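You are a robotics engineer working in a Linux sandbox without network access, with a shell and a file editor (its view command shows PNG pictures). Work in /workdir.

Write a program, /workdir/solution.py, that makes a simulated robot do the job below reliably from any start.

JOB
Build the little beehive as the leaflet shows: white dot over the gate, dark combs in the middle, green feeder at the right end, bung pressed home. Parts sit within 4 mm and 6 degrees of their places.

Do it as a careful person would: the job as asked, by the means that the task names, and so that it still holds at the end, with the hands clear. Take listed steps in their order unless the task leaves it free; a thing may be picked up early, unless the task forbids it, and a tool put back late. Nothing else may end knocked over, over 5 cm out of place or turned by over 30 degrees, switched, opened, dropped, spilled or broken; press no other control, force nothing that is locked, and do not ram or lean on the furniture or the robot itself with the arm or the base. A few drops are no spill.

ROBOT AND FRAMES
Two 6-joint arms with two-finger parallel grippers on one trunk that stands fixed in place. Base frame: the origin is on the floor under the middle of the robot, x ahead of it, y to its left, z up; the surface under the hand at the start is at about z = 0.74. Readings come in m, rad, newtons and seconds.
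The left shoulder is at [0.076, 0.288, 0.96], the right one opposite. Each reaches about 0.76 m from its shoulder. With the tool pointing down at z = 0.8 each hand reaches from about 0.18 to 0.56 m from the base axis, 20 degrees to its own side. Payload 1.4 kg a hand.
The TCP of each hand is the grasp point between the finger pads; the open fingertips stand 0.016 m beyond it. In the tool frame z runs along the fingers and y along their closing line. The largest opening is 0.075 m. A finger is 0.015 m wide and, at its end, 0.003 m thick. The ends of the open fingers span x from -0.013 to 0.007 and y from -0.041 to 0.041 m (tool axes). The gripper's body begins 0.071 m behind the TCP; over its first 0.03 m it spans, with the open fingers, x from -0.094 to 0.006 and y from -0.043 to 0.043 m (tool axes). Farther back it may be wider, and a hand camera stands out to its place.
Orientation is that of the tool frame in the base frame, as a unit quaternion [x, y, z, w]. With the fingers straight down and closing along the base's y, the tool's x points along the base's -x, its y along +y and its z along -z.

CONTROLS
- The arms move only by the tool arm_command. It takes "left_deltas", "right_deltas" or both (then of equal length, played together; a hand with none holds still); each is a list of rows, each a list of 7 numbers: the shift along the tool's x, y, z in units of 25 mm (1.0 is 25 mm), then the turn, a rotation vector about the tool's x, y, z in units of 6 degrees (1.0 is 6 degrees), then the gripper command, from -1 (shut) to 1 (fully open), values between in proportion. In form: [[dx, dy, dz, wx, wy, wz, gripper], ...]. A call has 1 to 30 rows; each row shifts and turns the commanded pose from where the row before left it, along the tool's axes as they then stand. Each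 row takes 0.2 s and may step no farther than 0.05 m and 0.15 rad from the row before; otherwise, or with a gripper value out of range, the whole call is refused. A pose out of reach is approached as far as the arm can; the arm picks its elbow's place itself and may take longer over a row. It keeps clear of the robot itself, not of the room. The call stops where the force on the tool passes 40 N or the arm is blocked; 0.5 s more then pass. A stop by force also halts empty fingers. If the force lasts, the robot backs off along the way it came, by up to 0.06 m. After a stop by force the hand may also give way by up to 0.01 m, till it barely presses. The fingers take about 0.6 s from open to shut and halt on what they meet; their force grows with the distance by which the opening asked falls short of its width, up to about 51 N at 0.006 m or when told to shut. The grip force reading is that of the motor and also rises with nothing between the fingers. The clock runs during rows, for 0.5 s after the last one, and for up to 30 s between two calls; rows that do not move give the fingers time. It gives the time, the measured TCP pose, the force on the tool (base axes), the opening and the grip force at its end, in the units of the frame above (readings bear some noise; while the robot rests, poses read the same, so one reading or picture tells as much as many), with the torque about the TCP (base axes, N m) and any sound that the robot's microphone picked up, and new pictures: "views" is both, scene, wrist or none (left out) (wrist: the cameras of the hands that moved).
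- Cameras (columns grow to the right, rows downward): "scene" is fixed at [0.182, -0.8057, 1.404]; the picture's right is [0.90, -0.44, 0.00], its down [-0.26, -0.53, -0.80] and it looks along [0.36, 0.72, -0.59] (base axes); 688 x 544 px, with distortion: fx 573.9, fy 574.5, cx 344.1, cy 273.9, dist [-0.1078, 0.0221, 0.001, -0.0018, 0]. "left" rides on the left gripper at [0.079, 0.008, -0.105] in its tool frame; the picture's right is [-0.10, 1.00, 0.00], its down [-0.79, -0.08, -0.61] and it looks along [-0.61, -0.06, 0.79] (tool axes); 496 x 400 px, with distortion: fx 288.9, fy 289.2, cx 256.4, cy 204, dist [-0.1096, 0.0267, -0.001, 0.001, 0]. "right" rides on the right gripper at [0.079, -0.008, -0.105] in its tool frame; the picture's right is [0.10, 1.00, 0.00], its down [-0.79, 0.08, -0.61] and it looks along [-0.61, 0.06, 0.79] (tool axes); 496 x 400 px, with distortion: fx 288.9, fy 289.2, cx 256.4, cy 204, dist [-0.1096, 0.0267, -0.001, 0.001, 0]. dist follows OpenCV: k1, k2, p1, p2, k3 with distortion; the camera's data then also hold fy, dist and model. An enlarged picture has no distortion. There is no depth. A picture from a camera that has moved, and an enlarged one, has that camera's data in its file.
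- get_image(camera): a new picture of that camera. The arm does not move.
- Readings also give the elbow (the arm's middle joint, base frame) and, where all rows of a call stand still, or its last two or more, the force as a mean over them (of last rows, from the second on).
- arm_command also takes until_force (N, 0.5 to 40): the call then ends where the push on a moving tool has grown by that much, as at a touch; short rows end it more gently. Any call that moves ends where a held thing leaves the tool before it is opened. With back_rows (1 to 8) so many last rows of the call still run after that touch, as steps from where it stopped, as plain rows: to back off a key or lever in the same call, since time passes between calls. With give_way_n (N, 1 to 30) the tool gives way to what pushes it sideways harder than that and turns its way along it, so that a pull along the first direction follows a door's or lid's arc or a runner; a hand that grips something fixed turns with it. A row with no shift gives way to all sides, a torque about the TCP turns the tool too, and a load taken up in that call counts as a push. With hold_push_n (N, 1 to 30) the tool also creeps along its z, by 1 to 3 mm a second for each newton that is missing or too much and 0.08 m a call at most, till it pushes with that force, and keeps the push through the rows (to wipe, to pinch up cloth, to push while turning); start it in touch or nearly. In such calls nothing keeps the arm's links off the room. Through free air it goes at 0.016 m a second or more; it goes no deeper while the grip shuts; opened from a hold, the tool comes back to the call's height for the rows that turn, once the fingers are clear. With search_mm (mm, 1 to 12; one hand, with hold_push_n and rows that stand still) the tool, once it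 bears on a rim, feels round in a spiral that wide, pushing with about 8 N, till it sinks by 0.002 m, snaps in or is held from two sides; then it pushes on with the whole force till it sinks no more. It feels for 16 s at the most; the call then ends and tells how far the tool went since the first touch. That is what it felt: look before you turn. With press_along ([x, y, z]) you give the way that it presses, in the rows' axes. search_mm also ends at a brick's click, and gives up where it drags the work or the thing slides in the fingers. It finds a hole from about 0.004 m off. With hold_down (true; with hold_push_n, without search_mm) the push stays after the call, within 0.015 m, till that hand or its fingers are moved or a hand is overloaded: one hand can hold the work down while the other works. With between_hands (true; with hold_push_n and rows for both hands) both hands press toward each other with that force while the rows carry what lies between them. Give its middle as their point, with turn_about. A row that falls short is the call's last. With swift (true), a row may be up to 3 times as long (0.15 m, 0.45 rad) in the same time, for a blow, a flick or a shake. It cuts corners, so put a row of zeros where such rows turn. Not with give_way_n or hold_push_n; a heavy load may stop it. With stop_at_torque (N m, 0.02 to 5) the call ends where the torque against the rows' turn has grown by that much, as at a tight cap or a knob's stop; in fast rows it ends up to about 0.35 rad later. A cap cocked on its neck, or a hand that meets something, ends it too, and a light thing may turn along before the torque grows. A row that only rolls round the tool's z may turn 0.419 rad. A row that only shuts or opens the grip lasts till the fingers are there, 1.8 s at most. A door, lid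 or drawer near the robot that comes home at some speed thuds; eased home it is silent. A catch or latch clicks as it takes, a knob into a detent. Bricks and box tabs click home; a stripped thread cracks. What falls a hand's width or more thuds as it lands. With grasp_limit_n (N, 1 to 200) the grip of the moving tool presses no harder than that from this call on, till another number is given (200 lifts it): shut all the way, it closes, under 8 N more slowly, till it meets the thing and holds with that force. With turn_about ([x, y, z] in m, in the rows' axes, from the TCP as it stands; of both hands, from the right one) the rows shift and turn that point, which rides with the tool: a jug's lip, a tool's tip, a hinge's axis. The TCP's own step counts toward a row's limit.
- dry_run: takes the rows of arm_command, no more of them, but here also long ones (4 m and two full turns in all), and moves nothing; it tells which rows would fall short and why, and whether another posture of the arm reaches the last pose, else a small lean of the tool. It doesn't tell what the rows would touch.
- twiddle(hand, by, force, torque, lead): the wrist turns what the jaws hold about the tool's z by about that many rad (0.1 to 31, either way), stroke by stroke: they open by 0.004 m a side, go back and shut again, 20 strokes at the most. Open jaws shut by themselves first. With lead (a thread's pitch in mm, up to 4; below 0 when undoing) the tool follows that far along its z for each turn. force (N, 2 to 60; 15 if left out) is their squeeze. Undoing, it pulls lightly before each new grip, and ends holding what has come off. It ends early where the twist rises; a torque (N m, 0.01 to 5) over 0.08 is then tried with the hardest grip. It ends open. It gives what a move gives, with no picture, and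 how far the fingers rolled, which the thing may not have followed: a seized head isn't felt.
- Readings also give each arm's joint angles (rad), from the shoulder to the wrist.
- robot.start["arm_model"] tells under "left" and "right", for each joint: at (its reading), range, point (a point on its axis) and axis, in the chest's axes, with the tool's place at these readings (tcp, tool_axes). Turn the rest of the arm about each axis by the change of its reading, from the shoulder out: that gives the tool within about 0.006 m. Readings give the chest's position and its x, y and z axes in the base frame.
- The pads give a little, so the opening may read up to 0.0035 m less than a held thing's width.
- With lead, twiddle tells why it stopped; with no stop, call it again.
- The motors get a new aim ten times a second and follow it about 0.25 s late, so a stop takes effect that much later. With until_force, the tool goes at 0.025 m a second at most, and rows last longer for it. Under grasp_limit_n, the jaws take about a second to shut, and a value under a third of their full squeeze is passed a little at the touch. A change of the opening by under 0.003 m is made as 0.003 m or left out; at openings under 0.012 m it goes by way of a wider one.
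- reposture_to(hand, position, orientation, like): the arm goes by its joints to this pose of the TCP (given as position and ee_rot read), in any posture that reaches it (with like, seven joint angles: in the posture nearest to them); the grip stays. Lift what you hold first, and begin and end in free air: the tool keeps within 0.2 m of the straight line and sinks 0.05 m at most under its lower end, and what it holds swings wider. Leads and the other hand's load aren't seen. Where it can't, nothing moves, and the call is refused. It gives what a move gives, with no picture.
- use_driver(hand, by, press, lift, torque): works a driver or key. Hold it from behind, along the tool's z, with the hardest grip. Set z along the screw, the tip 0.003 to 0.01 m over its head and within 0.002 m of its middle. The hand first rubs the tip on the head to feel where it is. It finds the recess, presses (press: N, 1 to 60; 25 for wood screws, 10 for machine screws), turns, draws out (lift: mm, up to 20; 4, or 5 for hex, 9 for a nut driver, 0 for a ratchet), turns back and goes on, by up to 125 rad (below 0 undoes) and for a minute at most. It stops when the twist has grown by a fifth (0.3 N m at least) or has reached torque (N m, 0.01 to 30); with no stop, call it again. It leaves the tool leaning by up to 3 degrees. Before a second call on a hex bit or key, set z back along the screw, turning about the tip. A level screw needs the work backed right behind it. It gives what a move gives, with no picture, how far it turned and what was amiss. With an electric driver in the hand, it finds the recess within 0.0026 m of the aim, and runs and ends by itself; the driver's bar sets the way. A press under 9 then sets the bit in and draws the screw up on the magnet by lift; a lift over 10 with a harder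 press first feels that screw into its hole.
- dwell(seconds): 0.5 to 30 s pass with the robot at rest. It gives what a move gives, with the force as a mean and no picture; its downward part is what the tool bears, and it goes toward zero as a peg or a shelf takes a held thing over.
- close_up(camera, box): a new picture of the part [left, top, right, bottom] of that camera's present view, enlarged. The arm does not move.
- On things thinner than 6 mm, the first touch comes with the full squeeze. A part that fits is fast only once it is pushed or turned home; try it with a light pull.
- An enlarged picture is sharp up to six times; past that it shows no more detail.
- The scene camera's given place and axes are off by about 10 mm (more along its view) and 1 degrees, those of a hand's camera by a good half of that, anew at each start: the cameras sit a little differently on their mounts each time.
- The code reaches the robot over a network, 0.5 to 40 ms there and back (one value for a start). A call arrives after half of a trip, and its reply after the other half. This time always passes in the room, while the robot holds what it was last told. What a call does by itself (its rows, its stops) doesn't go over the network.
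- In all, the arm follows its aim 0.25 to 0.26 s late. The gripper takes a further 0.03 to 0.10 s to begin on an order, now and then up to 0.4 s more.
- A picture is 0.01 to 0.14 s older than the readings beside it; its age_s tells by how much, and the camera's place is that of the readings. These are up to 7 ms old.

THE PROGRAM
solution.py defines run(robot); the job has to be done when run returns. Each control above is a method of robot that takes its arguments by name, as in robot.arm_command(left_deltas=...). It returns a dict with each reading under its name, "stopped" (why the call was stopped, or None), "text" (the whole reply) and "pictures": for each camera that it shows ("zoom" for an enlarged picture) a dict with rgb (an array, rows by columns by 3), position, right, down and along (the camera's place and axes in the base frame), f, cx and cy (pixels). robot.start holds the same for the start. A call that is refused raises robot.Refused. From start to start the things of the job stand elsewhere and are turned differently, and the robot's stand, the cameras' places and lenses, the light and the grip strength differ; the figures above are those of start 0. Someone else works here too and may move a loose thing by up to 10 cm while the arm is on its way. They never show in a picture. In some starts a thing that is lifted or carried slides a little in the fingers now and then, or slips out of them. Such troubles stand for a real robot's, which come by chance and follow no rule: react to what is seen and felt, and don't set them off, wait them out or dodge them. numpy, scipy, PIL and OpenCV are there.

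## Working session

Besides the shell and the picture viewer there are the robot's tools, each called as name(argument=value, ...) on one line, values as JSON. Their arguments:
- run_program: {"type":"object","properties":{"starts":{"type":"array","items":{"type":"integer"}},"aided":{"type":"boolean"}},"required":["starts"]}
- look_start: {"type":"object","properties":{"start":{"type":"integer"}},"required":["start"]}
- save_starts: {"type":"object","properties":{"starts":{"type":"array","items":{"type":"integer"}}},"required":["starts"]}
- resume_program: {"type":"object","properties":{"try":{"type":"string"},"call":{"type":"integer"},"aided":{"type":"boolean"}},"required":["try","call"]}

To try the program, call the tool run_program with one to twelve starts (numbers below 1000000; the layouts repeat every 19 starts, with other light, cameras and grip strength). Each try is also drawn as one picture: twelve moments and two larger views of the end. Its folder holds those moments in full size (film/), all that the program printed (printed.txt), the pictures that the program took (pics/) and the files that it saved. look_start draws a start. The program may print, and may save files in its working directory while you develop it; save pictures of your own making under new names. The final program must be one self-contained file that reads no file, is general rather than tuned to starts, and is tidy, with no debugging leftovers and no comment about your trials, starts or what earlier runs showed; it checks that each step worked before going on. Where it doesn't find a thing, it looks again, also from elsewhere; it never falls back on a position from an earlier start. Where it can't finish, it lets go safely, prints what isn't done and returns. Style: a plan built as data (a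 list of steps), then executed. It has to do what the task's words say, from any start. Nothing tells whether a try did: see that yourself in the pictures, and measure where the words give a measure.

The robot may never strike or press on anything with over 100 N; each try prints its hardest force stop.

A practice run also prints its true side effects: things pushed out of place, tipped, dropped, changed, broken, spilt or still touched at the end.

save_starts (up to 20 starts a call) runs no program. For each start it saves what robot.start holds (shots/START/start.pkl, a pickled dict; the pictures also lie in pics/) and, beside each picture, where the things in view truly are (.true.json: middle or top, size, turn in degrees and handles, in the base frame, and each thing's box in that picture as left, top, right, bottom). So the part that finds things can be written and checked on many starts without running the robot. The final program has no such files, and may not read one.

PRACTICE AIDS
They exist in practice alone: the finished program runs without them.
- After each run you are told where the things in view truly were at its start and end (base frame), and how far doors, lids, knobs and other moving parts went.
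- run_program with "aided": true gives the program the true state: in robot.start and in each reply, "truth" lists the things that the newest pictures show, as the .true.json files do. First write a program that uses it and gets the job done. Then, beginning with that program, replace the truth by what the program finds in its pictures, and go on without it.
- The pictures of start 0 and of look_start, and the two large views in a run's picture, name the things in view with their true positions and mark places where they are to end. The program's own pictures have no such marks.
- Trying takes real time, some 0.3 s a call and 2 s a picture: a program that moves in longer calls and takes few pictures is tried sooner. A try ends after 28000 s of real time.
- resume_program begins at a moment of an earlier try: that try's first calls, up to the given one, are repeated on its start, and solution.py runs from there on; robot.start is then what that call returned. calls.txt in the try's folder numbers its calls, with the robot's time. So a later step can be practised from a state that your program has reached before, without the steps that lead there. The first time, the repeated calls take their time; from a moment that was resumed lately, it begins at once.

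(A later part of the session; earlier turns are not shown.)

```bash
cd /workdir/dev; cat s7_cell.py
```

```text
from s6_plan import *  #dev
from scipy.optimize import linear_sum_assignment

# ---------------------------------------------------------------- knowing where things are

FLAT = spread((1, 1, 0.3), (0.05, 0.05, 1))
SCENE = spread((10, 10, 18), 1.2)
GLIMPSED = spread((9, 9, 6), (1, 1, 5))
TABLE_TOP = np.pad(pixels((0.3, -0.45), (0.9, 0.6), 0.05).reshape(-1, 2), ((0, 0), (0, 1))) + TABLE_Z * UP
FRAMES, FRAME_COUNTS = ("comb", "feeder", "foundation"), (2, 1, 3)
TOP_BAR = np.c_[np.zeros(9), np.linspace(-0.048, 0.048, 9), np.full(9, 0.0972)]
DOT = np.insert(np.r_[circle(0.011, 8)[1:], [(0, 0)]] + (0, 0.0654), 1, -0.0735, axis=1)
HALF_TURN = flat(0, 0, 0, math.pi)
SURE = 4.0
FIXTURES = ("rack", "gate block", "leaflet")


class Cell:
    """The robot with all that it knows of the table."""

    def __init__(self, robot):
        self.robot, self.belief, self.kinds = robot, Belief(), make_kinds()
        self.parts, self.lost, self.heard = [], [], ""
        self.arms = {hand: Arm(hand, robot, self.belief, self.on_reply) for hand in HANDS}
        self.scene = Body("scene", None, camera_pose(robot.start["pictures"]["scene"]))
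        self.belief.reset(self.scene, SCENE)
        self.overview = View(robot.start["pictures"]["scene"], self.scene)
        table = [block((250, 1150), (-650, 800), (600, 1000 * TABLE_Z), TABLE)]
        stand = [block((-100, 170), (-420, 420), (800, 925), BLACK), block((-90, 0), (-45, 45), (900, 1700), BLACK)]
        wall = [block((-300, 1200), (-800, -635), (0, 1150), ANY)]
        self.room = [Body("room", Shape(solids, 0.5), np.eye(4)) for solids in (table, stand, wall)]
        self.planner = Planner(self.arms, self.room, self.parts)
        self.watch(TABLE_TOP)
        for name in ("box", "roof", "leaflet", "rack", "floor", "crown board", "gate block", "bung"):
            self.expect(name, place=(*MIDDLE, TABLE_Z))
        for x in RACK_SLOTS:
            self.expect("frame", self.part("rack"), (x / 1000, 0, 0.009))
        self.expect("gate", self.part("gate block"), (0, 0, 0.006))

    def watch(self, points):
        """Has idle arms wait where they leave these points in sight."""
        self.parks = {hand: self.planner.parking(arm, self.scene.T[:3, 3], points) for hand, arm in self.arms.items()}

    def on_reply(self, reply):
        self.heard += str(reply.get("heard") or "")
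        for arm in self.arms.values():
            arm.read(reply)

    def note(self, *words):  #dev
        pass  #dev

    def part(self, name):
        return next(part for part in self.parts + self.lost if part.name == name)

    def group(self, part):
        """A part and all that rides on it."""
        return [part] + [other for other in self.parts + self.lost if part in other.line()[1:]]

    def doubt(self, part, cov):
        self.belief.fade(part, np.ones(6), cov)

    def robot_bodies(self):
        return [body for arm in self.arms.values() for body in arm.bodies()]

    def bodies(self):
        return self.parts + self.room[:1] + self.robot_bodies()

    def travel(self, arm, T, slide=False):
        q, margin = arm.joints_for(T)
        if margin < -0.02:
            raise Mishap("out of reach")
        arm.follow(self.planner.path(arm, np.clip(q, LOW + 0.02, HIGH - 0.02), slide), learn=not slide)

    def park(self, arm):
        if not arm.held and np.abs(arm.q - self.parks[arm.side]).max() > 0.15:
            arm.follow(self.planner.path(arm, self.parks[arm.side]))

    # ------------------------------------------------------------ looking

    def picture(self, camera, box=None):
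        reply = self.robot.get_image(camera=camera) if box is None else self.robot.close_up(camera=camera, box=box)
        return next(iter(reply["pictures"].values()))

    def hand_view(self, arm):
        return View(self.picture(arm.side), arm.camera)

    def scene_view(self, parts, border=0.0):
        """The scene camera's picture, enlarged round these parts."""
        around = np.vstack([apply(part.T, part.shape.corners) for part in parts])
        uv, size = self.overview.project(np.r_[around - border, around + border])[0], self.overview.size
        half = size / 2 * np.clip(((np.ptp(uv, axis=0) + 16) / size).max(), 0.17, 1.0)
        middle = np.clip((uv.min(0) + uv.max(0)) / 2, half, size - half)
        return View(self.picture("scene", [int(k) for k in np.r_[middle - half, middle + half]]), self.scene)

    def fit(self, views, shown=None, span=56):
        """Corrects what is known by these views; tells how well each part fits, leaving out those that do not."""
        shown = list(self.parts if shown is None else shown)
        while shown:
            fit = self.belief.fit(views, shown, self.bodies(), span)
            rated = {part: fit.quality(part) for part in shown}
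            bad = [part for part, (share, count, _) in rated.items()
                   if count >= 14 and share < 0.36 and fit.quality(part, creases=True)[0] < 0.55]
            self.note("fit", fit, views, rated, bad)  #dev
            if not bad:
                self.belief.absorb(fit)
                break
            fit.undo()
            shown = [part for part in shown if part not in bad]
        for part in shown:
            if part.name == "frame":
                self.weigh_colours(part, views)
            elif part.sureness < 3 * SURE:
                self.weigh_sides(part, views)
        return {part: rated[part][2] for part in shown}

    def glance(self, view, part, points, normal):
        """How plainly a view shows these points on a face of a part, and their tones."""
        P, eye = apply(part.T, points), view.camera.T[:3, 3]
        rays, (uv, z) = unit(P - eye), view.project(P)
        seen = view.inside(uv) & (z > 0.02) & (cast(eye, rays, self.bodies())[0] > np.linalg.norm(P - eye, axis=1) - 0.003)
        return seen * np.clip(-5 * rays @ part.T[:3, :3] @ normal - 0.5, 0, 1), tones(sample(view.soft, uv[None])[0])

    def weigh_colours(self, frame, views):
        """Gathers what the colour of a frame's top bar tells of its sort."""
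        for view in views:
            plain, tone = self.glance(view, frame, TOP_BAR, UP)
            dark, green = suits(tone, DARK), suits(tone, GREEN)
            frame.votes += np.array([dark, green, suits(tone, PINE) * (1 - dark) * (1 - green)]) @ plain
        frame.sureness = np.ptp(np.sort(frame.votes)[1:]) / 2

    def support(self, part, view):
        """How well a view bears out the way round that a part stands: by the box's dot, or by the floor's edges."""
        if part.name == "box":
            plain, tone = self.glance(view, part, DOT, (0, -1, 0))
            return plain @ (2 * suits(tone, WHITE) - suits(tone, BLUE))
        edges = Edges(view, part, self.bodies(), 4.0, 1500)
        if not edges.count:
            return 0.0
        edges.match(4)
        found = np.minimum(1.0, 2 * (edges.score * (np.abs(edges.place) < 1.8)).max(1))
        return 0.07 * (found - 0.45)[edges.lit].sum()

    def weigh_sides(self, part, views):
        """Compares a part's looks with those that it would have half a turn round, and keeps the likelier way."""
        ways, support = [part.local, part.local @ HALF_TURN], np.zeros(2)
        for k, part.local in enumerate(ways):
            support[k] = sum(self.support(part, view) for view in views)
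        part.sureness += support[0] - support[1]
        self.note("sides", part.name, support, part.sureness)  #dev
        part.local = ways[int(part.sureness < 0)]
        if part.sureness < 0:
            self.belief.fade(part, np.array([-1, -1, 1, -1, -1, 1]), 0.0)
            part.sureness *= -1

    @staticmethod
    def in_hand(arm, mm, deg):
        """The doubt about a held part's pose that comes from its shifting and turning between the fingers."""
        A = adjoint(inv(arm.held.local))
        return A @ spread(mm, deg) @ A.T

    def best_of(self, part, starts, cov, views):
        """Fits a part on trial from each start and leaves it where it fits best, but never in the place of another.

        Tells the share and the number of its edge points that were found there.
        """
        group, tried = self.group(part), []
        taken = np.array([apply(other.T, other.shape.centre) for other in self.parts + self.room if other not in group + part.line()])
        for part.local in starts:
            trial = Belief()
            trial.reset(part, cov)
            fit = trial.fit(views, group, group + [body for body in self.bodies() if body not in group])
            share, count, _ = fit.quality(creases=True)
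            share *= np.linalg.norm(taken - apply(part.T, part.shape.centre), axis=1).min() > 0.011
            tried.append(((share * count + 2) / (count + 6), share * count, part.local))
        share, found, part.local = max(tried, key=lambda each: each[0] * (each[1] + 2))
        self.note("best of", part.name, np.array([each[0] for each in tried]) * 10, round(found), twist(starts[0], part.local))  #dev
        return share, found

    def lies_flat(self, part):
        """Whether a part is sure to lie on the bare table; one that fell may have landed on something."""
        return part.parent is None and not (part.fallen and spacing(part.T, part.shape, self.planner.others(part)) < 0.01)

    def slack(self, part):
        """How far a part may have shifted unnoticed."""
        if isinstance(part.parent, Arm):
            return self.in_hand(part.parent, (10, 2, 10), (3, 7, 3))
        return spread((12, 12, 0.3), (0.05, 0.05, 6)) if self.lies_flat(part) else spread((9, 9, 6), (4, 4, 6))

    def round_about(self, part):
        """A part's pose, and those a step or two aside of it or of its last seat; a gate may also hang by one end."""
        if isinstance(part.parent, Arm):
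            return [part.local]
        seat = next((local for parent, local in part.haunts[::-1] if parent and parent is part.parent), part.local)
        steps = [(x, 0, 0.002) for x in (-0.018, -0.009, 0.009, 0.018)] + [(0, y, 0.002) for y in (-0.009, 0.009)]
        hanging = [seat @ pose((0, 0, 0.009), ry(tilt)) for tilt in (-0.26, 0.26) if part.name == "gate"]
        return [part.local] + [seat @ pose(step) for step in steps] + hanging

    def has_shifted(self, part, views, swivels=()):
        """Moves a part to where it fits clearly better, if there is such a place near by."""
        start = part.local
        starts = self.round_about(part) + [pose(R=ry(math.radians(angle))) @ start for angle in swivels]
        share_here, found_here = self.best_of(part, [start], 1e-3 * self.slack(part), views)
        share, found = self.best_of(part, starts, self.slack(part), views)
        if share > max(share_here + 0.08, 0.55 * (gap(start, part.local)[1] > 0.2)) and found > 1.15 * found_here + 2:
            return True
        part.local = start
        return False

    def doubt_brushed(self, part):
        """Doubts the places of the things that a heavy or fallen part is so close to that it may have pushed them."""
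        if part.kind.weight > 2 or part.fallen:
            for other in self.planner.others(part):
                if other.name in FIXTURES and distances(apply(part.T, part.kind.skin), [other]).min() < 0.012:
                    self.doubt(other, 9 * FLAT)

    def look(self, arm, *focus):
        """Looks with a hand and, enlarged round the parts in focus, with the scene camera."""
        views = [self.hand_view(arm), self.scene_view(focus)]
        if arm.held:
            self.doubt(arm.held, self.in_hand(arm, 0.7, 0.7))
        self.doubt_brushed(focus[0])
        fitting = self.fit(views)
        stacks = {part.line()[-1] for part in focus if part.parent in self.parts and fitting.get(part, 0.0) < 0.35}
        for base in stacks:
            self.doubt(base, 0.5 * self.slack(base))
        fitting, before = self.fit(views) if stacks else fitting, {part: part.local for part in focus}
        suspects = [part for part in focus if fitting.get(part, 0.0) < (0.75 if part.troubled else 0.45)]
        sandwiched = [part for part in suspects if part.parent in fitting and len(self.group(part)) > 1]
        astray = [part for part in suspects if part not in [*fitting, *sandwiched] or self.has_shifted(part, views)]
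        if not astray:
            return
        for part in astray:
            if part is arm.held and part not in fitting:
                self.has_shifted(part, views, (-14, 14, -28, 28, -42, 42))
            self.doubt(part, self.slack(part) * (0.1 if part in fitting or part is arm.held else 1.0))
        fitting = self.fit(views, [part for part in self.parts if part in astray or part in fitting])
        for part in astray:
            if part not in fitting:
                part.local = before[part]
                raise Astray([each for each in part.line() if each in self.parts and each not in fitting][-1])

    def inspect(self, part):
        """Has the free hands look from aside at a part that gave trouble."""
        part.troubled = True
        self.doubt(part, 0.1 * self.slack(part))
        for arm in self.arms.values():
            if not arm.held:
                self.park(self.arms[OTHER[arm.side]])
                with contextlib.suppress(Mishap):
                    self.travel(arm, self.planner.vantage(arm, part))
                self.look(arm, part)
                self.park(arm)

    # ------------------------------------------------------------ searching

    def expect(self, name, parent=None, place=(0, 0, 0)):
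        """Adds a part that is still to be found."""
        part = Part(name, self.kinds[name], pose(place))
        part.parent, part.near = parent, (MIDDLE, REACH)
        self.lost.append(part)
        self.belief.reset(part, spread((1.5, 1.5, 0.5), (0.5, 0.5, 1)))
        return part

    def lose(self, part):
        """Counts a part, with all that rides on it, as not where it was."""
        if part.parent not in self.arms.values():
            part.haunts.append((part.parent, part.local))
        part.attach(None)
        part.near, group = (part.T[:2, 3], np.full(2, 0.25)), self.group(part)
        self.lost += [each for each in group if each not in self.lost]
        self.parts[:] = [each for each in self.parts if each not in group]
        part.sureness = np.inf if np.isinf(part.sureness) else 0.0

    def glimpsed(self, part, camera):
        """The doubt about a part that stands on a line of sight, at a height that is as unsure as the camera is."""
        ray = apply(inv(part.T), camera.T[:3, 3]) - part.shape.centre
        along = np.diag([0.0, 0, 0, 1, 1, 0])
        along[:3, 2] = ray / ray[2]
        J = along @ self.belief.sway(camera, part.T)
        return GLIMPSED + J @ self.belief.P @ J.T

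    def plant(self, part, camera):
        """Stands a part on the table; where it seemed to hover or lean, the camera is mostly to blame."""
        seen, level = inv(camera.T) @ part.T, flat(*part.T[:2, 3], TABLE_Z, yaw_of(part.T))
        self.belief.lean(self.belief.sway(camera, part.T)[2:5], twist(part.T, level)[2:5], GLIMPSED[2:5, 2:5])
        eye, middle = camera.T[:3, 3], apply(camera.T @ seen, part.shape.centre)
        middle += (eye - middle) * (TABLE_Z + part.shape.centre[2] - middle[2]) / (eye - middle)[2]
        part.T = flat(*middle, yaw_of(camera.T @ seen)) @ pose(-part.shape.centre)

    @staticmethod
    def leaning(part, eye):
        """The poses in which a part that seems to lie flat would lean on something."""
        middle, poses = pose(part.shape.centre), []
        for tilt, heading in itertools.product((0.12, 0.3), np.radians(range(0, 360, 45))):
            T = part.T @ middle @ pose(R=rz(heading) @ ry(tilt) @ rz(-heading)) @ inv(middle)
            ray = eye - T[:3, 3]
            poses.append(shifted(T, ray / ray[2] * (TABLE_Z - apply(T, part.shape.corners)[:, 2].min())))
        return poses

    def spot(self, part, colours):
        """Seeks a lost part in one view, where it has been and where its colours are; its edges must fit too."""
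        group, last = self.group(part), part.T
        colours.explain(self.parts)
        options = [(parent, local) for parent, local in part.haunts[:-3:-1] if parent not in self.lost]
        options += [(None, T) for _, T in colours.candidates(group, pose(TABLE_Z * UP), part.kind.turns, *part.near)]
        for part.parent, part.local in options:
            score, seen = colours.score(group)
            self.note("candidate", part, score, seen)  #dev
            if part.parent is None and (score < 0.2 or seen < 0.45):
                continue
            view = self.scene_view(group, 0.012) if colours.view.camera is self.scene else colours.view
            level, ways = self.lies_flat(part), [part.local] + [part.local @ HALF_TURN] * (part.sureness < SURE)
            if not level:
                ways += self.round_about(part)[1:] if part.parent else self.leaning(part, view.camera.T[:3, 3])
            share, _ = self.best_of(part, ways, self.glimpsed(part, view.camera) if level else spread(7, 6), [view])
            self.note("tried", part, colours.score(group)[0], share)  #dev
            if share > 0.45 and colours.score(group)[0] + share > (0.8 if part.name == "leaflet" or part.parent else 1.1):
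                if level:
                    self.plant(part, view.camera)
                self.belief.reset(part, spread((100, 100, 0.3), (0.05, 0.05, 10)) if level else spread(4 if part.parent else 8, 3))
                self.lost[:] = [each for each in self.lost if each not in group]
                self.parts += group
                self.fit([view], group, 14)
                return
        part.parent, part.local = None, last

    def name_frames(self):
        """Shares out the names among the frames in the rack by the colours that they have shown."""
        frames, sorts = [part for part in self.parts if part.name == "frame"], np.repeat(range(3), FRAME_COUNTS)
        shares = np.array([frame.votes / (frame.votes.sum() + 2) for frame in frames])
        for frame, sort in zip(frames, sorts[linear_sum_assignment(shares[:, sorts], maximize=True)[1]]):
            frame.name, frame.kind, frame.sureness = FRAMES[sort], self.kinds[FRAMES[sort]], np.inf
            frame.shape = frame.kind.shape
        self.note("frames", *[f"{frame.name[:3]}{frame.votes.round()}" for frame in frames])  #dev

    def study(self, view):
        """Corrects what is known by a view, and seeks the lost parts in it."""
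        self.fit([view])
        colours, tried = None, []
        while roots := [part for part in self.lost if part.parent is None and part not in tried]:
            if colours is None or gap(colours.stance, view.camera.T)[1] > 0.008:
                colours, tried = Colours(view, self.robot_bodies() + self.room[1:2]), []
            tried.append(roots[0])
            self.spot(roots[0], colours)

    def look_out(self, hand, azimuth, reach, lean):
        """Takes a hand high over the table and studies what it sees from there."""
        arm, azimuth = self.arms[hand], SIDE[hand] * math.radians(azimuth)
        at = shoulder(hand) + [reach * math.cos(azimuth), reach * math.sin(azimuth), 0.03]
        self.park(self.arms[OTHER[hand]])
        self.travel(arm, pose(at, tool_axes(1.3 * azimuth, math.radians(lean))))
        self.study(self.hand_view(arm))

    def survey(self):
        """Checks from above that the things on the table stand where they did; seeks and tells those that do not."""
        things = [part for part in self.parts if part.name != "leaflet"]
        fitting = self.fit([self.scene_view(things)], span=14)
        strays = [part for part in things if part.parent is None and part.alarms < 3
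                  and np.median([fitting.get(each, 0.0) for each in self.group(part)]) < 0.25]
        for part in strays:
            self.note("stray", part.name)  #dev
            part.alarms += 1
            self.lose(part)
        if strays:
            self.study(View(self.picture("scene"), self.scene))
        return strays

    def unknown(self):
        return self.lost + [part for part in self.parts if part.sureness < SURE]

    def search(self):
        """Looks from above and then from ever more places, till all parts are found and known for sure.

        A fixture that holds nothing is done without; the arms still keep clear of where it was seen.
        """
        if not self.unknown():
            return
        for arm in self.arms.values():
            self.park(arm)
        self.study(View(self.picture("scene"), self.scene))
        places = [(hand, azimuth, reach, lean) for hand in HANDS for azimuth in (35, 10, -20, -45)
                  for reach, lean in ((0.38, 20), (0.28, 0)) if not self.arms[hand].held]

        def aside(hand, azimuth, reach, lean):
            aim = shoulder(hand) + (reach + 0.03 + 0.007 * lean) * rz(SIDE[hand] * math.radians(azimuth))[:, 0]
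            return np.linalg.norm(aim[:2] - self.unknown()[0].line()[-1].T[:2, 3])

        while self.unknown() and places:
            places.sort(key=lambda place: aside(*place))
            with contextlib.suppress(Mishap):
                self.look_out(*places.pop(0))
        for part in [part for part in self.lost if part.name in FIXTURES and len(self.group(part)) == 1]:
            self.lost.remove(part)
            if part.haunts:
                self.parts.append(part)

    def calibrate(self):
        """Learns how far off the cameras and arms are, doubting anew what was learnt while few things were known."""
        self.doubt(self.scene, SCENE)
        for part in self.parts:
            self.doubt(part, spread((8, 8, 0.1), (0, 0, 2)) * (0.01 if part.parent else 1.0))
        for arm in self.arms.values():
            self.belief.reset(arm, arm.unknown)
            self.park(arm)
        self.overview = View(self.picture("scene"), self.scene)
        self.fit([self.overview, self.scene_view([part for part in self.parts if part.name != "leaflet"])], span=14)
        for hand in HANDS:
            for azimuth in (10, -20, -45):
                with contextlib.suppress(Mishap):
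                    self.look_out(hand, azimuth, 0.38, 20)
```

```bash
cd /workdir/dev; cat s4_arm.py; cat s2_shape.py | sed -n 95,185p
```

```text
from s3_see import *  #dev
import itertools

# ---------------------------------------------------------------- arms

OPEN = 0.075
CHOICES = np.array(list(itertools.product((0.0, 1.0), repeat=6)))
STIFFNESS = np.array([80.0, 80, 80, 10, 10, 10])
FLEX = 0.16  # how far the links give under a load, as a share of what the motors give
MASSES = ((1.4, 2), (1.2, 3), (0.4, 4), (0.9, 6))  # of each link, and how many joints bear it
LANDING = np.array([0.0010, 0.0025, 0.0025, 0.0022, 0.002, 0.002])  # how exactly each joint can be moved
MOST_URGE = np.array([0.008, 0.018, 0.018, 0.03, 0.03, 0.03])


class Mishap(Exception):
    """Something did not go as expected; the step is looked at anew."""


class Astray(Mishap):
    def __init__(self, part):
        super().__init__(f"the {part.name} is not where it was")
        self.part = part


def read_pose(reading, side):
    return pose(reading[side + "_position"], Rotation.from_quat(reading[side + "_ee_rot"]).as_matrix())


def camera_pose(picture):
    axes = np.c_[picture["right"], picture["down"], picture["along"]]
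    return pose(picture["position"], Rotation.from_matrix(axes).as_matrix())


def miss_of(T, goal):
    """The shift and turn, in the room's axes, that would take a pose to the goal."""
    return np.r_[goal[:3, 3] - T[:3, 3], rotvec(goal[:3, :3] @ T[:3, :3].T)]


class Servo:
    """Learns by how much the aims of an arm's joints must lead them, and where the commanded pose really is.

    State: per joint a bias, a dry friction, a friction that grows with the torque and a passing error;
    then the shift and turn of the commanded pose, and the weight in the hand.
    """
    PASSING, OFFSET, LOAD = slice(18, 24), slice(24, 30), 30

    def __init__(self, side, q):
        self.side = side
        self.x = np.r_[0, 2, -3, 0, 0, 0, 5, 6, 12, 8, 10.5, 11, 0, 140, 40, 60, 80, 0, np.zeros(13)] / 1000
        self.P = np.diag(np.r_[1.5, [4] * 5, 1.5, 3, 3, 3, 2, 2, 0, [35] * 4, 0, np.zeros(13)] ** 2) / 1e6
        self.command = fk(side, q)
        self.restart(q)

    def forget(self, where, sigma):
        self.x[where] = self.P[where] = self.P[:, where] = 0.0
        self.P[where, where] = np.diag(np.square(sigma)) if np.ndim(sigma) else sigma ** 2

    def restart(self, q):
        """The commanded pose has been set to the measured one: the less exactly, the farther off it was."""
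        length, angle = gap(self.command, fk(self.side, q))
        self.forget(self.OFFSET, [0.0015 + 0.15 * length] * 3 + [0.004 + 0.25 * angle] * 3)
        self.command, self.sense = fk(self.side, q), np.zeros(6)
        self.pivot = pose(self.command[:3, 3])

    def bear(self, weight):
        self.forget(self.LOAD, 0.25 * weight)
        self.x[self.LOAD] = weight

    def offset(self):
        return self.pivot @ nudge(self.x[self.OFFSET]) @ inv(self.pivot)

    def aim(self):
        return ik(self.side, self.offset() @ self.command)[0]

    def step(self, aim):
        """The next step of the commanded pose towards this aim, and whether it gets there."""
        before, goal = self.command, inv(self.offset()) @ fk(self.side, aim)
        length, angle = gap(before, goal)
        parts = int(max(length / 0.048, angle / 0.145)) + 1
        self.command = goal if parts == 1 else blend(before, goal, 1 / parts)
        return twist(before, self.command), parts == 1

    def terms(self, q, lever):
        """The lead per unit of each state; `lever` is the lead per newton in the hand."""
        T, points, axes = chain(self.side, q)
        middles = [*(points[1:4] + points[2:5]) / 2, apply(T, (-0.044, 0, -0.1))]
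        torque = sum(9.81 * mass * np.cross(axes, middle - points)[:, 2] * (np.arange(6) < joints)
                     for middle, (mass, joints) in zip(middles, MASSES))
        strain = np.abs(torque / STIFFNESS + self.x[self.LOAD] * lever)
        return np.c_[np.eye(6), np.diag(self.sense), np.diag(self.sense * strain), np.eye(6), np.zeros((6, 6)), lever]

    def pass_by(self, change):
        keep = np.ones(len(self.x))
        keep[self.PASSING] = np.exp(-np.abs(change) / 0.15 - np.linalg.norm(change) / 1.0)
        self.x, self.P = self.x * keep, self.P * keep * keep[:, None] + np.diag((1 - keep ** 2) * 0.003 ** 2)

    def urge(self, more):
        """Leads joints that stuck by that much more."""
        self.x[self.PASSING] = np.clip(self.x[self.PASSING] + more, -MOST_URGE, MOST_URGE)
        self.P[self.PASSING, self.PASSING] += np.diag(more ** 2)

    def learn(self, aim, q, lever, moved, free):
        """Learns from where an aim has brought the joints; a great surprise in `free` air is put down to the commanded pose."""
        H = self.terms(q, lever)
        surprise, J = (aim - q - H @ self.x)[moved], jacobian(self.side, aim)
        back = np.linalg.solve(J.T @ J + 1e-5 * np.eye(6), J.T)
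        H[:, self.OFFSET] = -back @ adjoint(inv(pose(fk(self.side, aim)[:3, 3])) @ self.pivot)
        H, loose = H[moved], 0.0007 * back[moved, :3]
        noise = loose @ loose.T + 0.0022 ** 2 * np.eye(len(H))
        self.nis = free * surprise @ np.linalg.solve(H @ self.P @ H.T + noise, surprise)  #dev
        if free and surprise @ np.linalg.solve(H @ self.P @ H.T + noise, surprise) > 100:
            self.P[self.OFFSET, self.OFFSET] += spread(10, 2)
        S = H @ self.P @ H.T + noise
        S += np.diag(np.maximum(surprise ** 2 / 4 - np.diag(S), 0))
        K = np.linalg.solve(S, H @ self.P).T
        self.x, self.P = self.x + K @ surprise, self.P - K @ S @ K.T


class Arm(Body):
    """A hand at its true pose; it learns how far its readings are off."""

    def __init__(self, side, robot, belief, on_reply):
        mount = inv(read_pose(robot.start, side)) @ camera_pose(robot.start["pictures"][side])
        super().__init__(side, palm_shape())
        self.side, self.robot, self.belief, self.on_reply = side, robot, belief, on_reply
        self.error = np.zeros(18)  # joint offsets; shift and tilt of the shoulder; a passing error of the hand
        self.camera = Body(side + " camera", None, mount, self)
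        self.fingers = [Body("finger", finger_shape(sign), None, self) for sign in (-1, 1)]
        self.limbs = [Body("limb", link_shape(*size)) for size in LIMBS]
        self.q, self.held = joints_of(side, robot.start[side + "_joint angles"]), None
        self.servo, self.flex, self.sagged = Servo(side, self.q), np.zeros(6), False
        usual = ik(side, pose(shoulder(side) + [0.35, 0, -0.1], tool_axes(0)))[0]
        mix = np.eye(18)
        mix[6:9, :6] = -jacobian(side, usual)[:3]
        sigma = np.r_[0.008, 0.012, 0.012, 0.055, 0.035, 0.05, [0.004] * 3, [0.007] * 3, [0.001] * 3, [0.003] * 3]
        self.unknown = mix @ np.diag(sigma ** 2) @ mix.T
        belief.reset(self, self.unknown)
        self.read(robot.start)
        self.opening = self.gap
        self.calibrate(View(robot.start["pictures"][side], self.camera))

    def calibrate(self, view):
        """Finds how the camera really sits on the hand from where it shows the fingers."""
        given, cov, tried = self.camera.local, spread((5, 5, 9), 0.45), []
        for shift in itertools.product((-0.006, 0, 0.006), (-0.007, 0, 0.007), (-0.012, 0, 0.012)):
            self.camera.local = given @ pose(shift)
            share, count, _ = Fit([view], self.fingers, self.fingers, [self.camera], cov).run(56).quality()
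            tried.append((share * count / (count + 20), self.camera.local[:3, 3]))
        self.camera.local = pose(max(tried, key=lambda each: each[0])[1], given[:3, :3])
        self.belief.reset(self.camera, cov)
        self.belief.absorb(self.belief.fit([view], self.fingers, self.fingers, 12))
        self.belief.fade(self.camera, np.ones(6), spread(0.4, 0.05))
        self.camera.shape = camera_shape(given, self.camera.local)

    def base(self):
        at = pose(shoulder(self.side))
        return at @ nudge(self.error[6:12]) @ inv(at)

    def pose_at(self, q):
        return self.base() @ fk(self.side, q + self.error[:6] + self.flex) @ nudge(self.error[12:])

    def joints_for(self, T):
        return ik(self.side, inv(self.base()) @ T @ inv(nudge(self.error[12:])), self.error[:6] + self.flex)

    def joints_at(self, q):
        """Points on the joints from the shoulder to the wrist."""
        return apply(self.base(), chain(self.side, q + self.error[:6])[1][..., 1:5, :])

    def link(self):
        turn = np.kron(np.eye(2), self.local[:3, :3].T)
        return np.hstack([turn @ jacobian(self.side, self.q + self.error[:6]),
                          adjoint(inv(self.local) @ pose(shoulder(self.side))), np.eye(6)])

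    def correct(self, change, found):
        self.error = self.error + change
        if found is not None:
            self.error[12:] = 0
            self.error[12:] = twist(self.pose_at(self.q), found)
        self.local = self.pose_at(self.q)

    def read(self, reading):
        side, before = self.side, self.q
        q = joints_of(side, reading[side + "_joint angles"])
        weight = np.array([7.0, 7, 7, 1, 1, 1])
        J, miss = jacobian(side, q) * weight[:, None], miss_of(fk(side, q), read_pose(reading, side)) * weight
        self.q = q + np.linalg.solve(J.T @ J + np.eye(6), J.T @ miss)
        self.gap = reading[side + "_finger_gap"]
        moved = np.linalg.norm(self.q - before)
        if moved > 0.002:
            self.servo.pass_by(self.q - before)
            keep = math.exp(-moved / 0.6)
            self.error[12:] *= keep
            self.unsettle((1 - keep ** 2) * spread(1.0, 0.2) + spread(0.2, 0.04), keep)
        self.flex = -FLEX * self.effort(self.q, self.servo.x[Servo.LOAD] * UP)
        self.local = self.pose_at(self.q)
        for finger, sign in zip(self.fingers, (-1, 1)):
            finger.local = pose((0, sign * self.gap / 2, 0))
        points, across = self.joints_at(self.q), rz(self.q[0])[:, 1]
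        for limb, a, b in zip(self.limbs, points, points[1:]):
            limb.local = pose(a, np.c_[np.cross(across, unit(b - a)), across, unit(b - a)])

    def effort(self, q, force):
        """How far the aim must lead each joint to put a force on what the hand holds."""
        T, points, axes = chain(self.side, q + self.error[:6])
        middle = T[:3, 3] if self.held is None else apply(T @ self.held.local, self.held.shape.centre)
        return np.cross(axes, middle - points) @ force / STIFFNESS

    def bodies(self):
        return [self, self.camera] + self.fingers + self.limbs

    def unsettle(self, cov, keep=1.0):
        """Adds to the doubt about where the hand is just now."""
        full = np.zeros((18, 18))
        full[12:, 12:] = cov
        self.belief.fade(self, np.r_[np.ones(12), np.full(6, keep)], full)

    def send(self, aims):
        """Plays joint aims as rows. An arm that sags far under its load counts as blocked in a call's last row; that is no mishap."""
        fingers = np.clip(2 * self.opening / OPEN - 1, -1, 1)
        while aims:
            rows = []
            while aims and len(rows) < 30:
                step, there = self.servo.step(aims[0])
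                rows.append(np.r_[step[:3] / 0.025, step[3:] / math.radians(6), fingers].tolist())
                aims = aims[1:] if there else aims
            reply = self.robot.arm_command(**{self.side + "_deltas": rows})
            self.on_reply(reply)
            stop = reply["stopped"] or ""
            self.sagged = f"row {len(rows)} " in stop and "blocked;" in stop
            if stop or "out of reach" in reply["text"]:
                self.servo.restart(self.q)
            if stop and not self.sagged:
                raise Mishap(stop)

    def led(self, q, push=0.0):
        """The aim that brings the joints to these readings, and then presses down with so many newtons."""
        lever = self.effort(q, UP)
        return np.clip(q + self.servo.terms(q, lever) @ self.servo.x - push * lever, LOW + 0.012, HIGH - 0.012)

    def learn(self, aim, sense, free=False):
        """Learns from the joints that were drawn to where they are, in this sense, by this aim."""
        if min(aim[2], self.q[2]) > BEND + 0.2 and not self.sagged:
            self.servo.sense = sense
            self.servo.learn(aim, self.q, self.effort(self.q, UP), sense != 0, free)
            self.servo.nis > 30 and getattr(self.robot, 'say', print)('NIS', self.side, round(self.servo.nis))  #dev
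            self.servo.sense = np.zeros(6)

    def arrive(self, aims, q):
        """Plays aims that lead to these joint readings, waits, and takes the strain off; tells the aim at rest."""
        self.servo.sense = np.zeros(6)
        rest = self.led(q)
        self.send(aims + [aims[-1], aims[-1], (aims[-1] + rest) / 2, rest])
        return rest

    def ahead_of(self, path, push=0.0):
        """The aims for a path of joint readings, ahead of each joint by its friction."""
        aims = []
        for q, last in zip(path, [self.q, *path]):
            self.servo.sense = np.clip(self.servo.sense + (q - last) / 0.002, -1, 1)
            aims.append(self.led(q, push))
        return aims

    def follow(self, path, learn=True, free=True):
        """Goes through joint readings, one a row."""
        aims = self.ahead_of(path)
        sense = np.trunc(1.1 * self.servo.sense) * (np.abs(path - self.q).max(0) > 0.004)
        self.arrive(aims, path[-1])
        if learn:
            self.learn(aims[-1], sense, free)

    def glide(self, goal, step=0.012, learn=True):
        """Goes straight to a pose."""
        length, angle = gap(self.T, goal)
        n = int(max(length, angle / 3) / step) + 2
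        q, margin = self.joints_for(np.array([blend(self.T, goal, (k + 1) / n) for k in range(n)]))
        if margin.min() < -0.06:
            raise Mishap("out of reach")
        self.follow(q, learn, free=False)

    def motions(self, offset):
        """How each joint moves a pose that rides on the hand."""
        J = jacobian(self.side, self.q + self.error[:6])
        J[:3] += np.cross(J[3:].T, self.T[:3, :3] @ offset[:3, 3]).T
        return J

    def settle(self, goal, within, offset=np.eye(4), tries=8, hover=0.0):
        """Brings a pose that rides on the hand to the goal, moving no more joints than is worth it.

        With `hover` it stays that far above, on the arc along which the shoulder alone will dip it to the goal.
        """
        within = np.r_[np.array(within[:3]) / 1000, np.radians(within[3:])]
        axes = np.kron(np.eye(2), rz(-yaw_of(goal)) if goal[2, 2] > 0.9 else rz(-self.q[0] + self.q[5])) / within[:, None]
        more = np.zeros(6)
        if self.joints_for(shifted(goal, hover * UP) @ inv(offset))[1] < -0.03:
            raise Mishap("out of reach")
        for left in range(tries, -1, -1):
            J, before, shear = self.motions(offset), self.q, np.eye(6)
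            if hover:
                shear[:, 2] = np.where(np.arange(6) == 2, 1.0, -J[:, 1] / J[2, 1])
            miss = axes @ (shear @ miss_of(self.T @ offset, goal) + np.r_[hover * UP, 0, 0, 0])
            if np.abs(miss).max() < 1 or not left:
                return np.abs(miss).max()
            A = (axes @ shear @ J) * CHOICES[:, None]
            steps = np.linalg.solve(A.transpose(0, 2, 1) @ A + 400 * np.eye(6), (miss @ A)[..., None])
            cost = ((miss - (A @ steps)[..., 0]) ** 2).sum(1) + ((A * LANDING) ** 2).sum((1, 2)) + 0.02 * CHOICES.sum(1)
            step = np.clip(steps[1 + cost[1:].argmin(), :, 0], -0.1, 0.1)
            sense = self.servo.sense = np.sign(np.round(step, 6))
            aim = self.led(before + step)
            rest = self.arrive([(aim + self.servo.aim()) / 2, aim], before + step)
            moved = self.q - before
            slid = (np.abs(moved) > 0.004) & (moved * sense <= 0)
            stuck = (moved * sense < 0.3 * np.abs(step)) & ~slid
            self.learn(np.where(slid, rest, aim), np.where(slid, np.sign(moved), sense * ~stuck))
            more = stuck * np.minimum(0.5 * (np.abs(step) + more) + 1.3 * LANDING, MOST_URGE / 2)
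            self.servo.urge(more * sense)

    def ease_to(self, aim, step=0.025, back=False):
        last = self.servo.aim()
        way = list(np.linspace(last, aim, int(np.abs(aim - last).max() / step) + 3)[1:]) + [aim]
        self.send(way + (way[::-1] + [last] if back else []))

    def dip(self, q, offset, depth):
        """Lowers a pose that rides on the hand by the shoulder alone; friction holds the other joints."""
        self.servo.sense = np.eye(6)[1]
        self.ease_to(self.led(q - depth / self.motions(offset)[2, 1] * self.servo.sense), 0.015)

    def stir(self, T, offset):
        """Presses down lightly while a pose that rides on the hand circles round this one and twists to and fro."""
        t = np.linspace(0, 2 * math.pi, 21)
        sizes = np.minimum(np.minimum(t, t[::-1]), 1.0)[:, None] * (0.0055, 0.0055, 0, 0.045)
        way = [T @ flat(*each) @ inv(offset) for each in sizes * np.c_[np.cos(2 * t), np.sin(2 * t), t, np.sin(3 * t)]]
        aims = self.ahead_of(self.joints_for(np.array(way))[0], 2.2)
        self.send(aims + [aims[-1]] * 2)

    def press(self, force, q):
        """Presses down on what the hand bears on at these joint readings."""
        self.servo.sense = np.clip(-force * self.effort(q, UP) / 0.004, -1, 1)
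        self.ease_to(self.led(q, force * (1 + FLEX)))

    def push(self, force, q):
        """Presses like that for a moment only."""
        self.servo.sense = np.clip(-force * self.effort(q, UP) / 0.004, -1, 1)
        aim = self.led(q, force * (1 + FLEX))
        self.ease_to(aim, max(0.04, np.abs(aim - self.servo.aim()).max() / 9), back=True)

    def relax(self, q, weight=0.0):
        """Rests at these joint readings."""
        self.servo.sense = np.zeros(6)
        self.servo.bear(weight)
        self.ease_to(self.led(q), 0.04)

    def grip(self, opening):
        self.opening = opening
        self.send([self.servo.aim()] * 3)
    post = [block((36.2, 43.6), (-78.5, -57.5), (16, 36), PINE)]
    for s in (-1, 1):
        cheek = [(4.7, 16), (10.5, 16), (10.5, 36), (6.2, 36), (4.7, 34)]
        post.append(prism(0, (24.2, 36.2), [(-68 + s * y, z) for y, z in cheek], PINE))
    return Shape([block((-131, 131), (-103, 103), (0, 16), PINE), back] + mirrored([side] + post, 0))


def box_shape():
    walls = [block((-104, 104), (67, 73), (0, 110), BLUE), block((-104, 104), (-73, -67), (10, 110), BLUE)]
    walls += mirrored([block((104, 118), (-73, 73), (0, 110), BLUE), block((24.5, 104), (-73, -67), (0, 10), BLUE)], 0)
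    teeth = [prism(1, (59, 67), [(x - 7.4, 97), (x + 7.4, 97), (x + 7.4, 107), (x + 4.5, 110), (x - 4.5, 110),
                                 (x - 7.4, 107)], PINE) for x in range(-68, 69, 34)]
    teeth += mirrored([prism(1, (59, 67), [(94.6, 97), (104, 97), (104, 110), (97.5, 110), (94.6, 107)], PINE)], 0)
    ledges = [block((-104, 104), (59, 67), (0, 97), PINE), block((-104, 104), (-67, -59), (10, 97), PINE)]
    dot = prism(1, (-73.3, -72), circle(20.3)[:-1] + [0, 65.4], WHITE)
    return Shape(walls + ledges + mirrored(teeth, 1) + [dot])


def frame_shape(wood, half):
    bars = [block((-9, 9), (-66, 66), (85, 97), wood), block((-7, 7), (-48, 48), (0, 6), wood)]
    return Shape(bars + mirrored([block((-7, 7), (48, 55), (0, 85), wood)], 1)
                 + [block((-half, half), (-48, 48), (6, 85), (WAX, wood, wood))])


def any_frame_shape():
    return Shape([block((-9, 9), (-66, 66), (85, 97), BAR), block((-7, 7), (-55, 55), (0, 85), ANY)])


def feeder_shape():
    trough = prism(2, (1.5, 70.5), circle(3.5, 16)[:5] + (7.5, 51.5), GREEN)[0]
    trough = np.vstack([trough * (i, j, 1) for i in (-1, 1) for j in (-1, 1)])
    return Shape([block((-9, 9), (-66, 66), (85, 97), GREEN), (trough, GREEN)]
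                 + mirrored([block((-6.8, 6.8), (48, 55), (70.5, 85), GREEN)], 1))


def crown_shape():
    outer, inner = circle(26.2), circle(18)
    collar = [prism(2, (8, 24), [outer[k], outer[k + 1], inner[k + 1], inner[k]], PINE) for k in range(24)]
    return Shape([block((-118, 118), (-73, 73), (0, 8), PINE), prism(2, (7, 8.1), inner[:-1], ANY)] + collar)


def roof_shape():
    return Shape([block((-130.3, 130.3), (-85.3, 85.3), (0.2, 64.8), YELLOW), block((-48.7, 48.7), (-10.2, 10.2), (64, 89.7), DARK)])


def bung_shape():
    return Shape([prism(2, (0, 14), circle(16)[:-1], CORK), prism(2, (14, 30), circle(19)[:-1], DARK)], 0.001)


def gate_shape():
    return Shape([block((-35, 35), (-4, 4), (10, 38), RED)] + mirrored([block((12, 35), (-4, 4), (0, 10), RED)], 0), 0.001)


def holder_shape():
    return Shape([block((-40, 40), (-22, 22), (0, 6), TEAK)] + mirrored([block((-40, 40), (5.5, 22), (6, 16), TEAK)], 1))


def rack_shape():
    rail = [block((-125, 125), (58.5, 70), (70, 94), TEAK)]
    rail += [block((max(x - 10, -125), min(x + 10, 125)), (58.5, 70), (94, 98), TEAK) for x in range(-123, 124, 41)]
    return Shape(mirrored([block((125, 133), (-70, 70), (0, 96), TEAK)], 0) + mirrored(rail, 1))


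def finger_shape(sign):
    cuts = [(16, -5.2, 6.9, 0, 2.8), (-12.3, -25.9, 8.3, 0, 6.6), (-49.7, -64.5, 8.9, 3.7, 21.6), (-66, -80, 9, 4.5, 23)]
    rings = [block((x0, x1), (sign * y0, sign * y1), (z,), BLACK)[0] for z, x0, x1, y0, y1 in cuts]
    shape = Shape([(np.vstack(rings[k:k + 2]), BLACK) for k in range(3)], 0.001)
    shape.to_end[shape.points[:, 2] < -0.056] = 0.0  # the roots of the two fingers differ, so their edges are not sought
    return shape


def palm_shape():
    """The gripper's body and motor."""
    motor = prism(2, (-200, -90), circle(31, 8)[:-1] + [-44, 0], BLACK)
    return Shape([block((-94, 6), (-43, 43), (-92, -64), BLACK), block((-100, -72), (-22, 22), (-118, -92), BLACK), motor], 0.012)


def camera_shape(mount, lens):
    """A hand camera's housing and stalk in the axes of its lens, from both poses on the hand."""
    cube = apply(mount, block((-12.5, 12.5), (-12.5, 12.5), (-27, -1), BLACK)[0] / 1000) * 1000
    ends = [block((x,), (y - 6, y + 6), (z - 6, z + 6), BLACK)[0] for x, y, z in ((-16, 0, -120), cube.mean(0))]
    return Shape([(apply(inv(lens), P / 1000) * 1000, BLACK) for P in (np.vstack(ends), cube)], 0.012)


def link_shape(length, half, nose):
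    return Shape([block((-half - nose, half), (-half, half), (-half, 1000 * length + half), ANY)], 0.04)


def leaflet_shape():
    board = prism(0, (-210, 210), [(-96.5, 0), (-93, 0), (55, 263), (52, 265)], WHITE)
    return Shape([board, block((-210, 210), (-90, 96.5), (0, 2), ANY)], 0.003)
```

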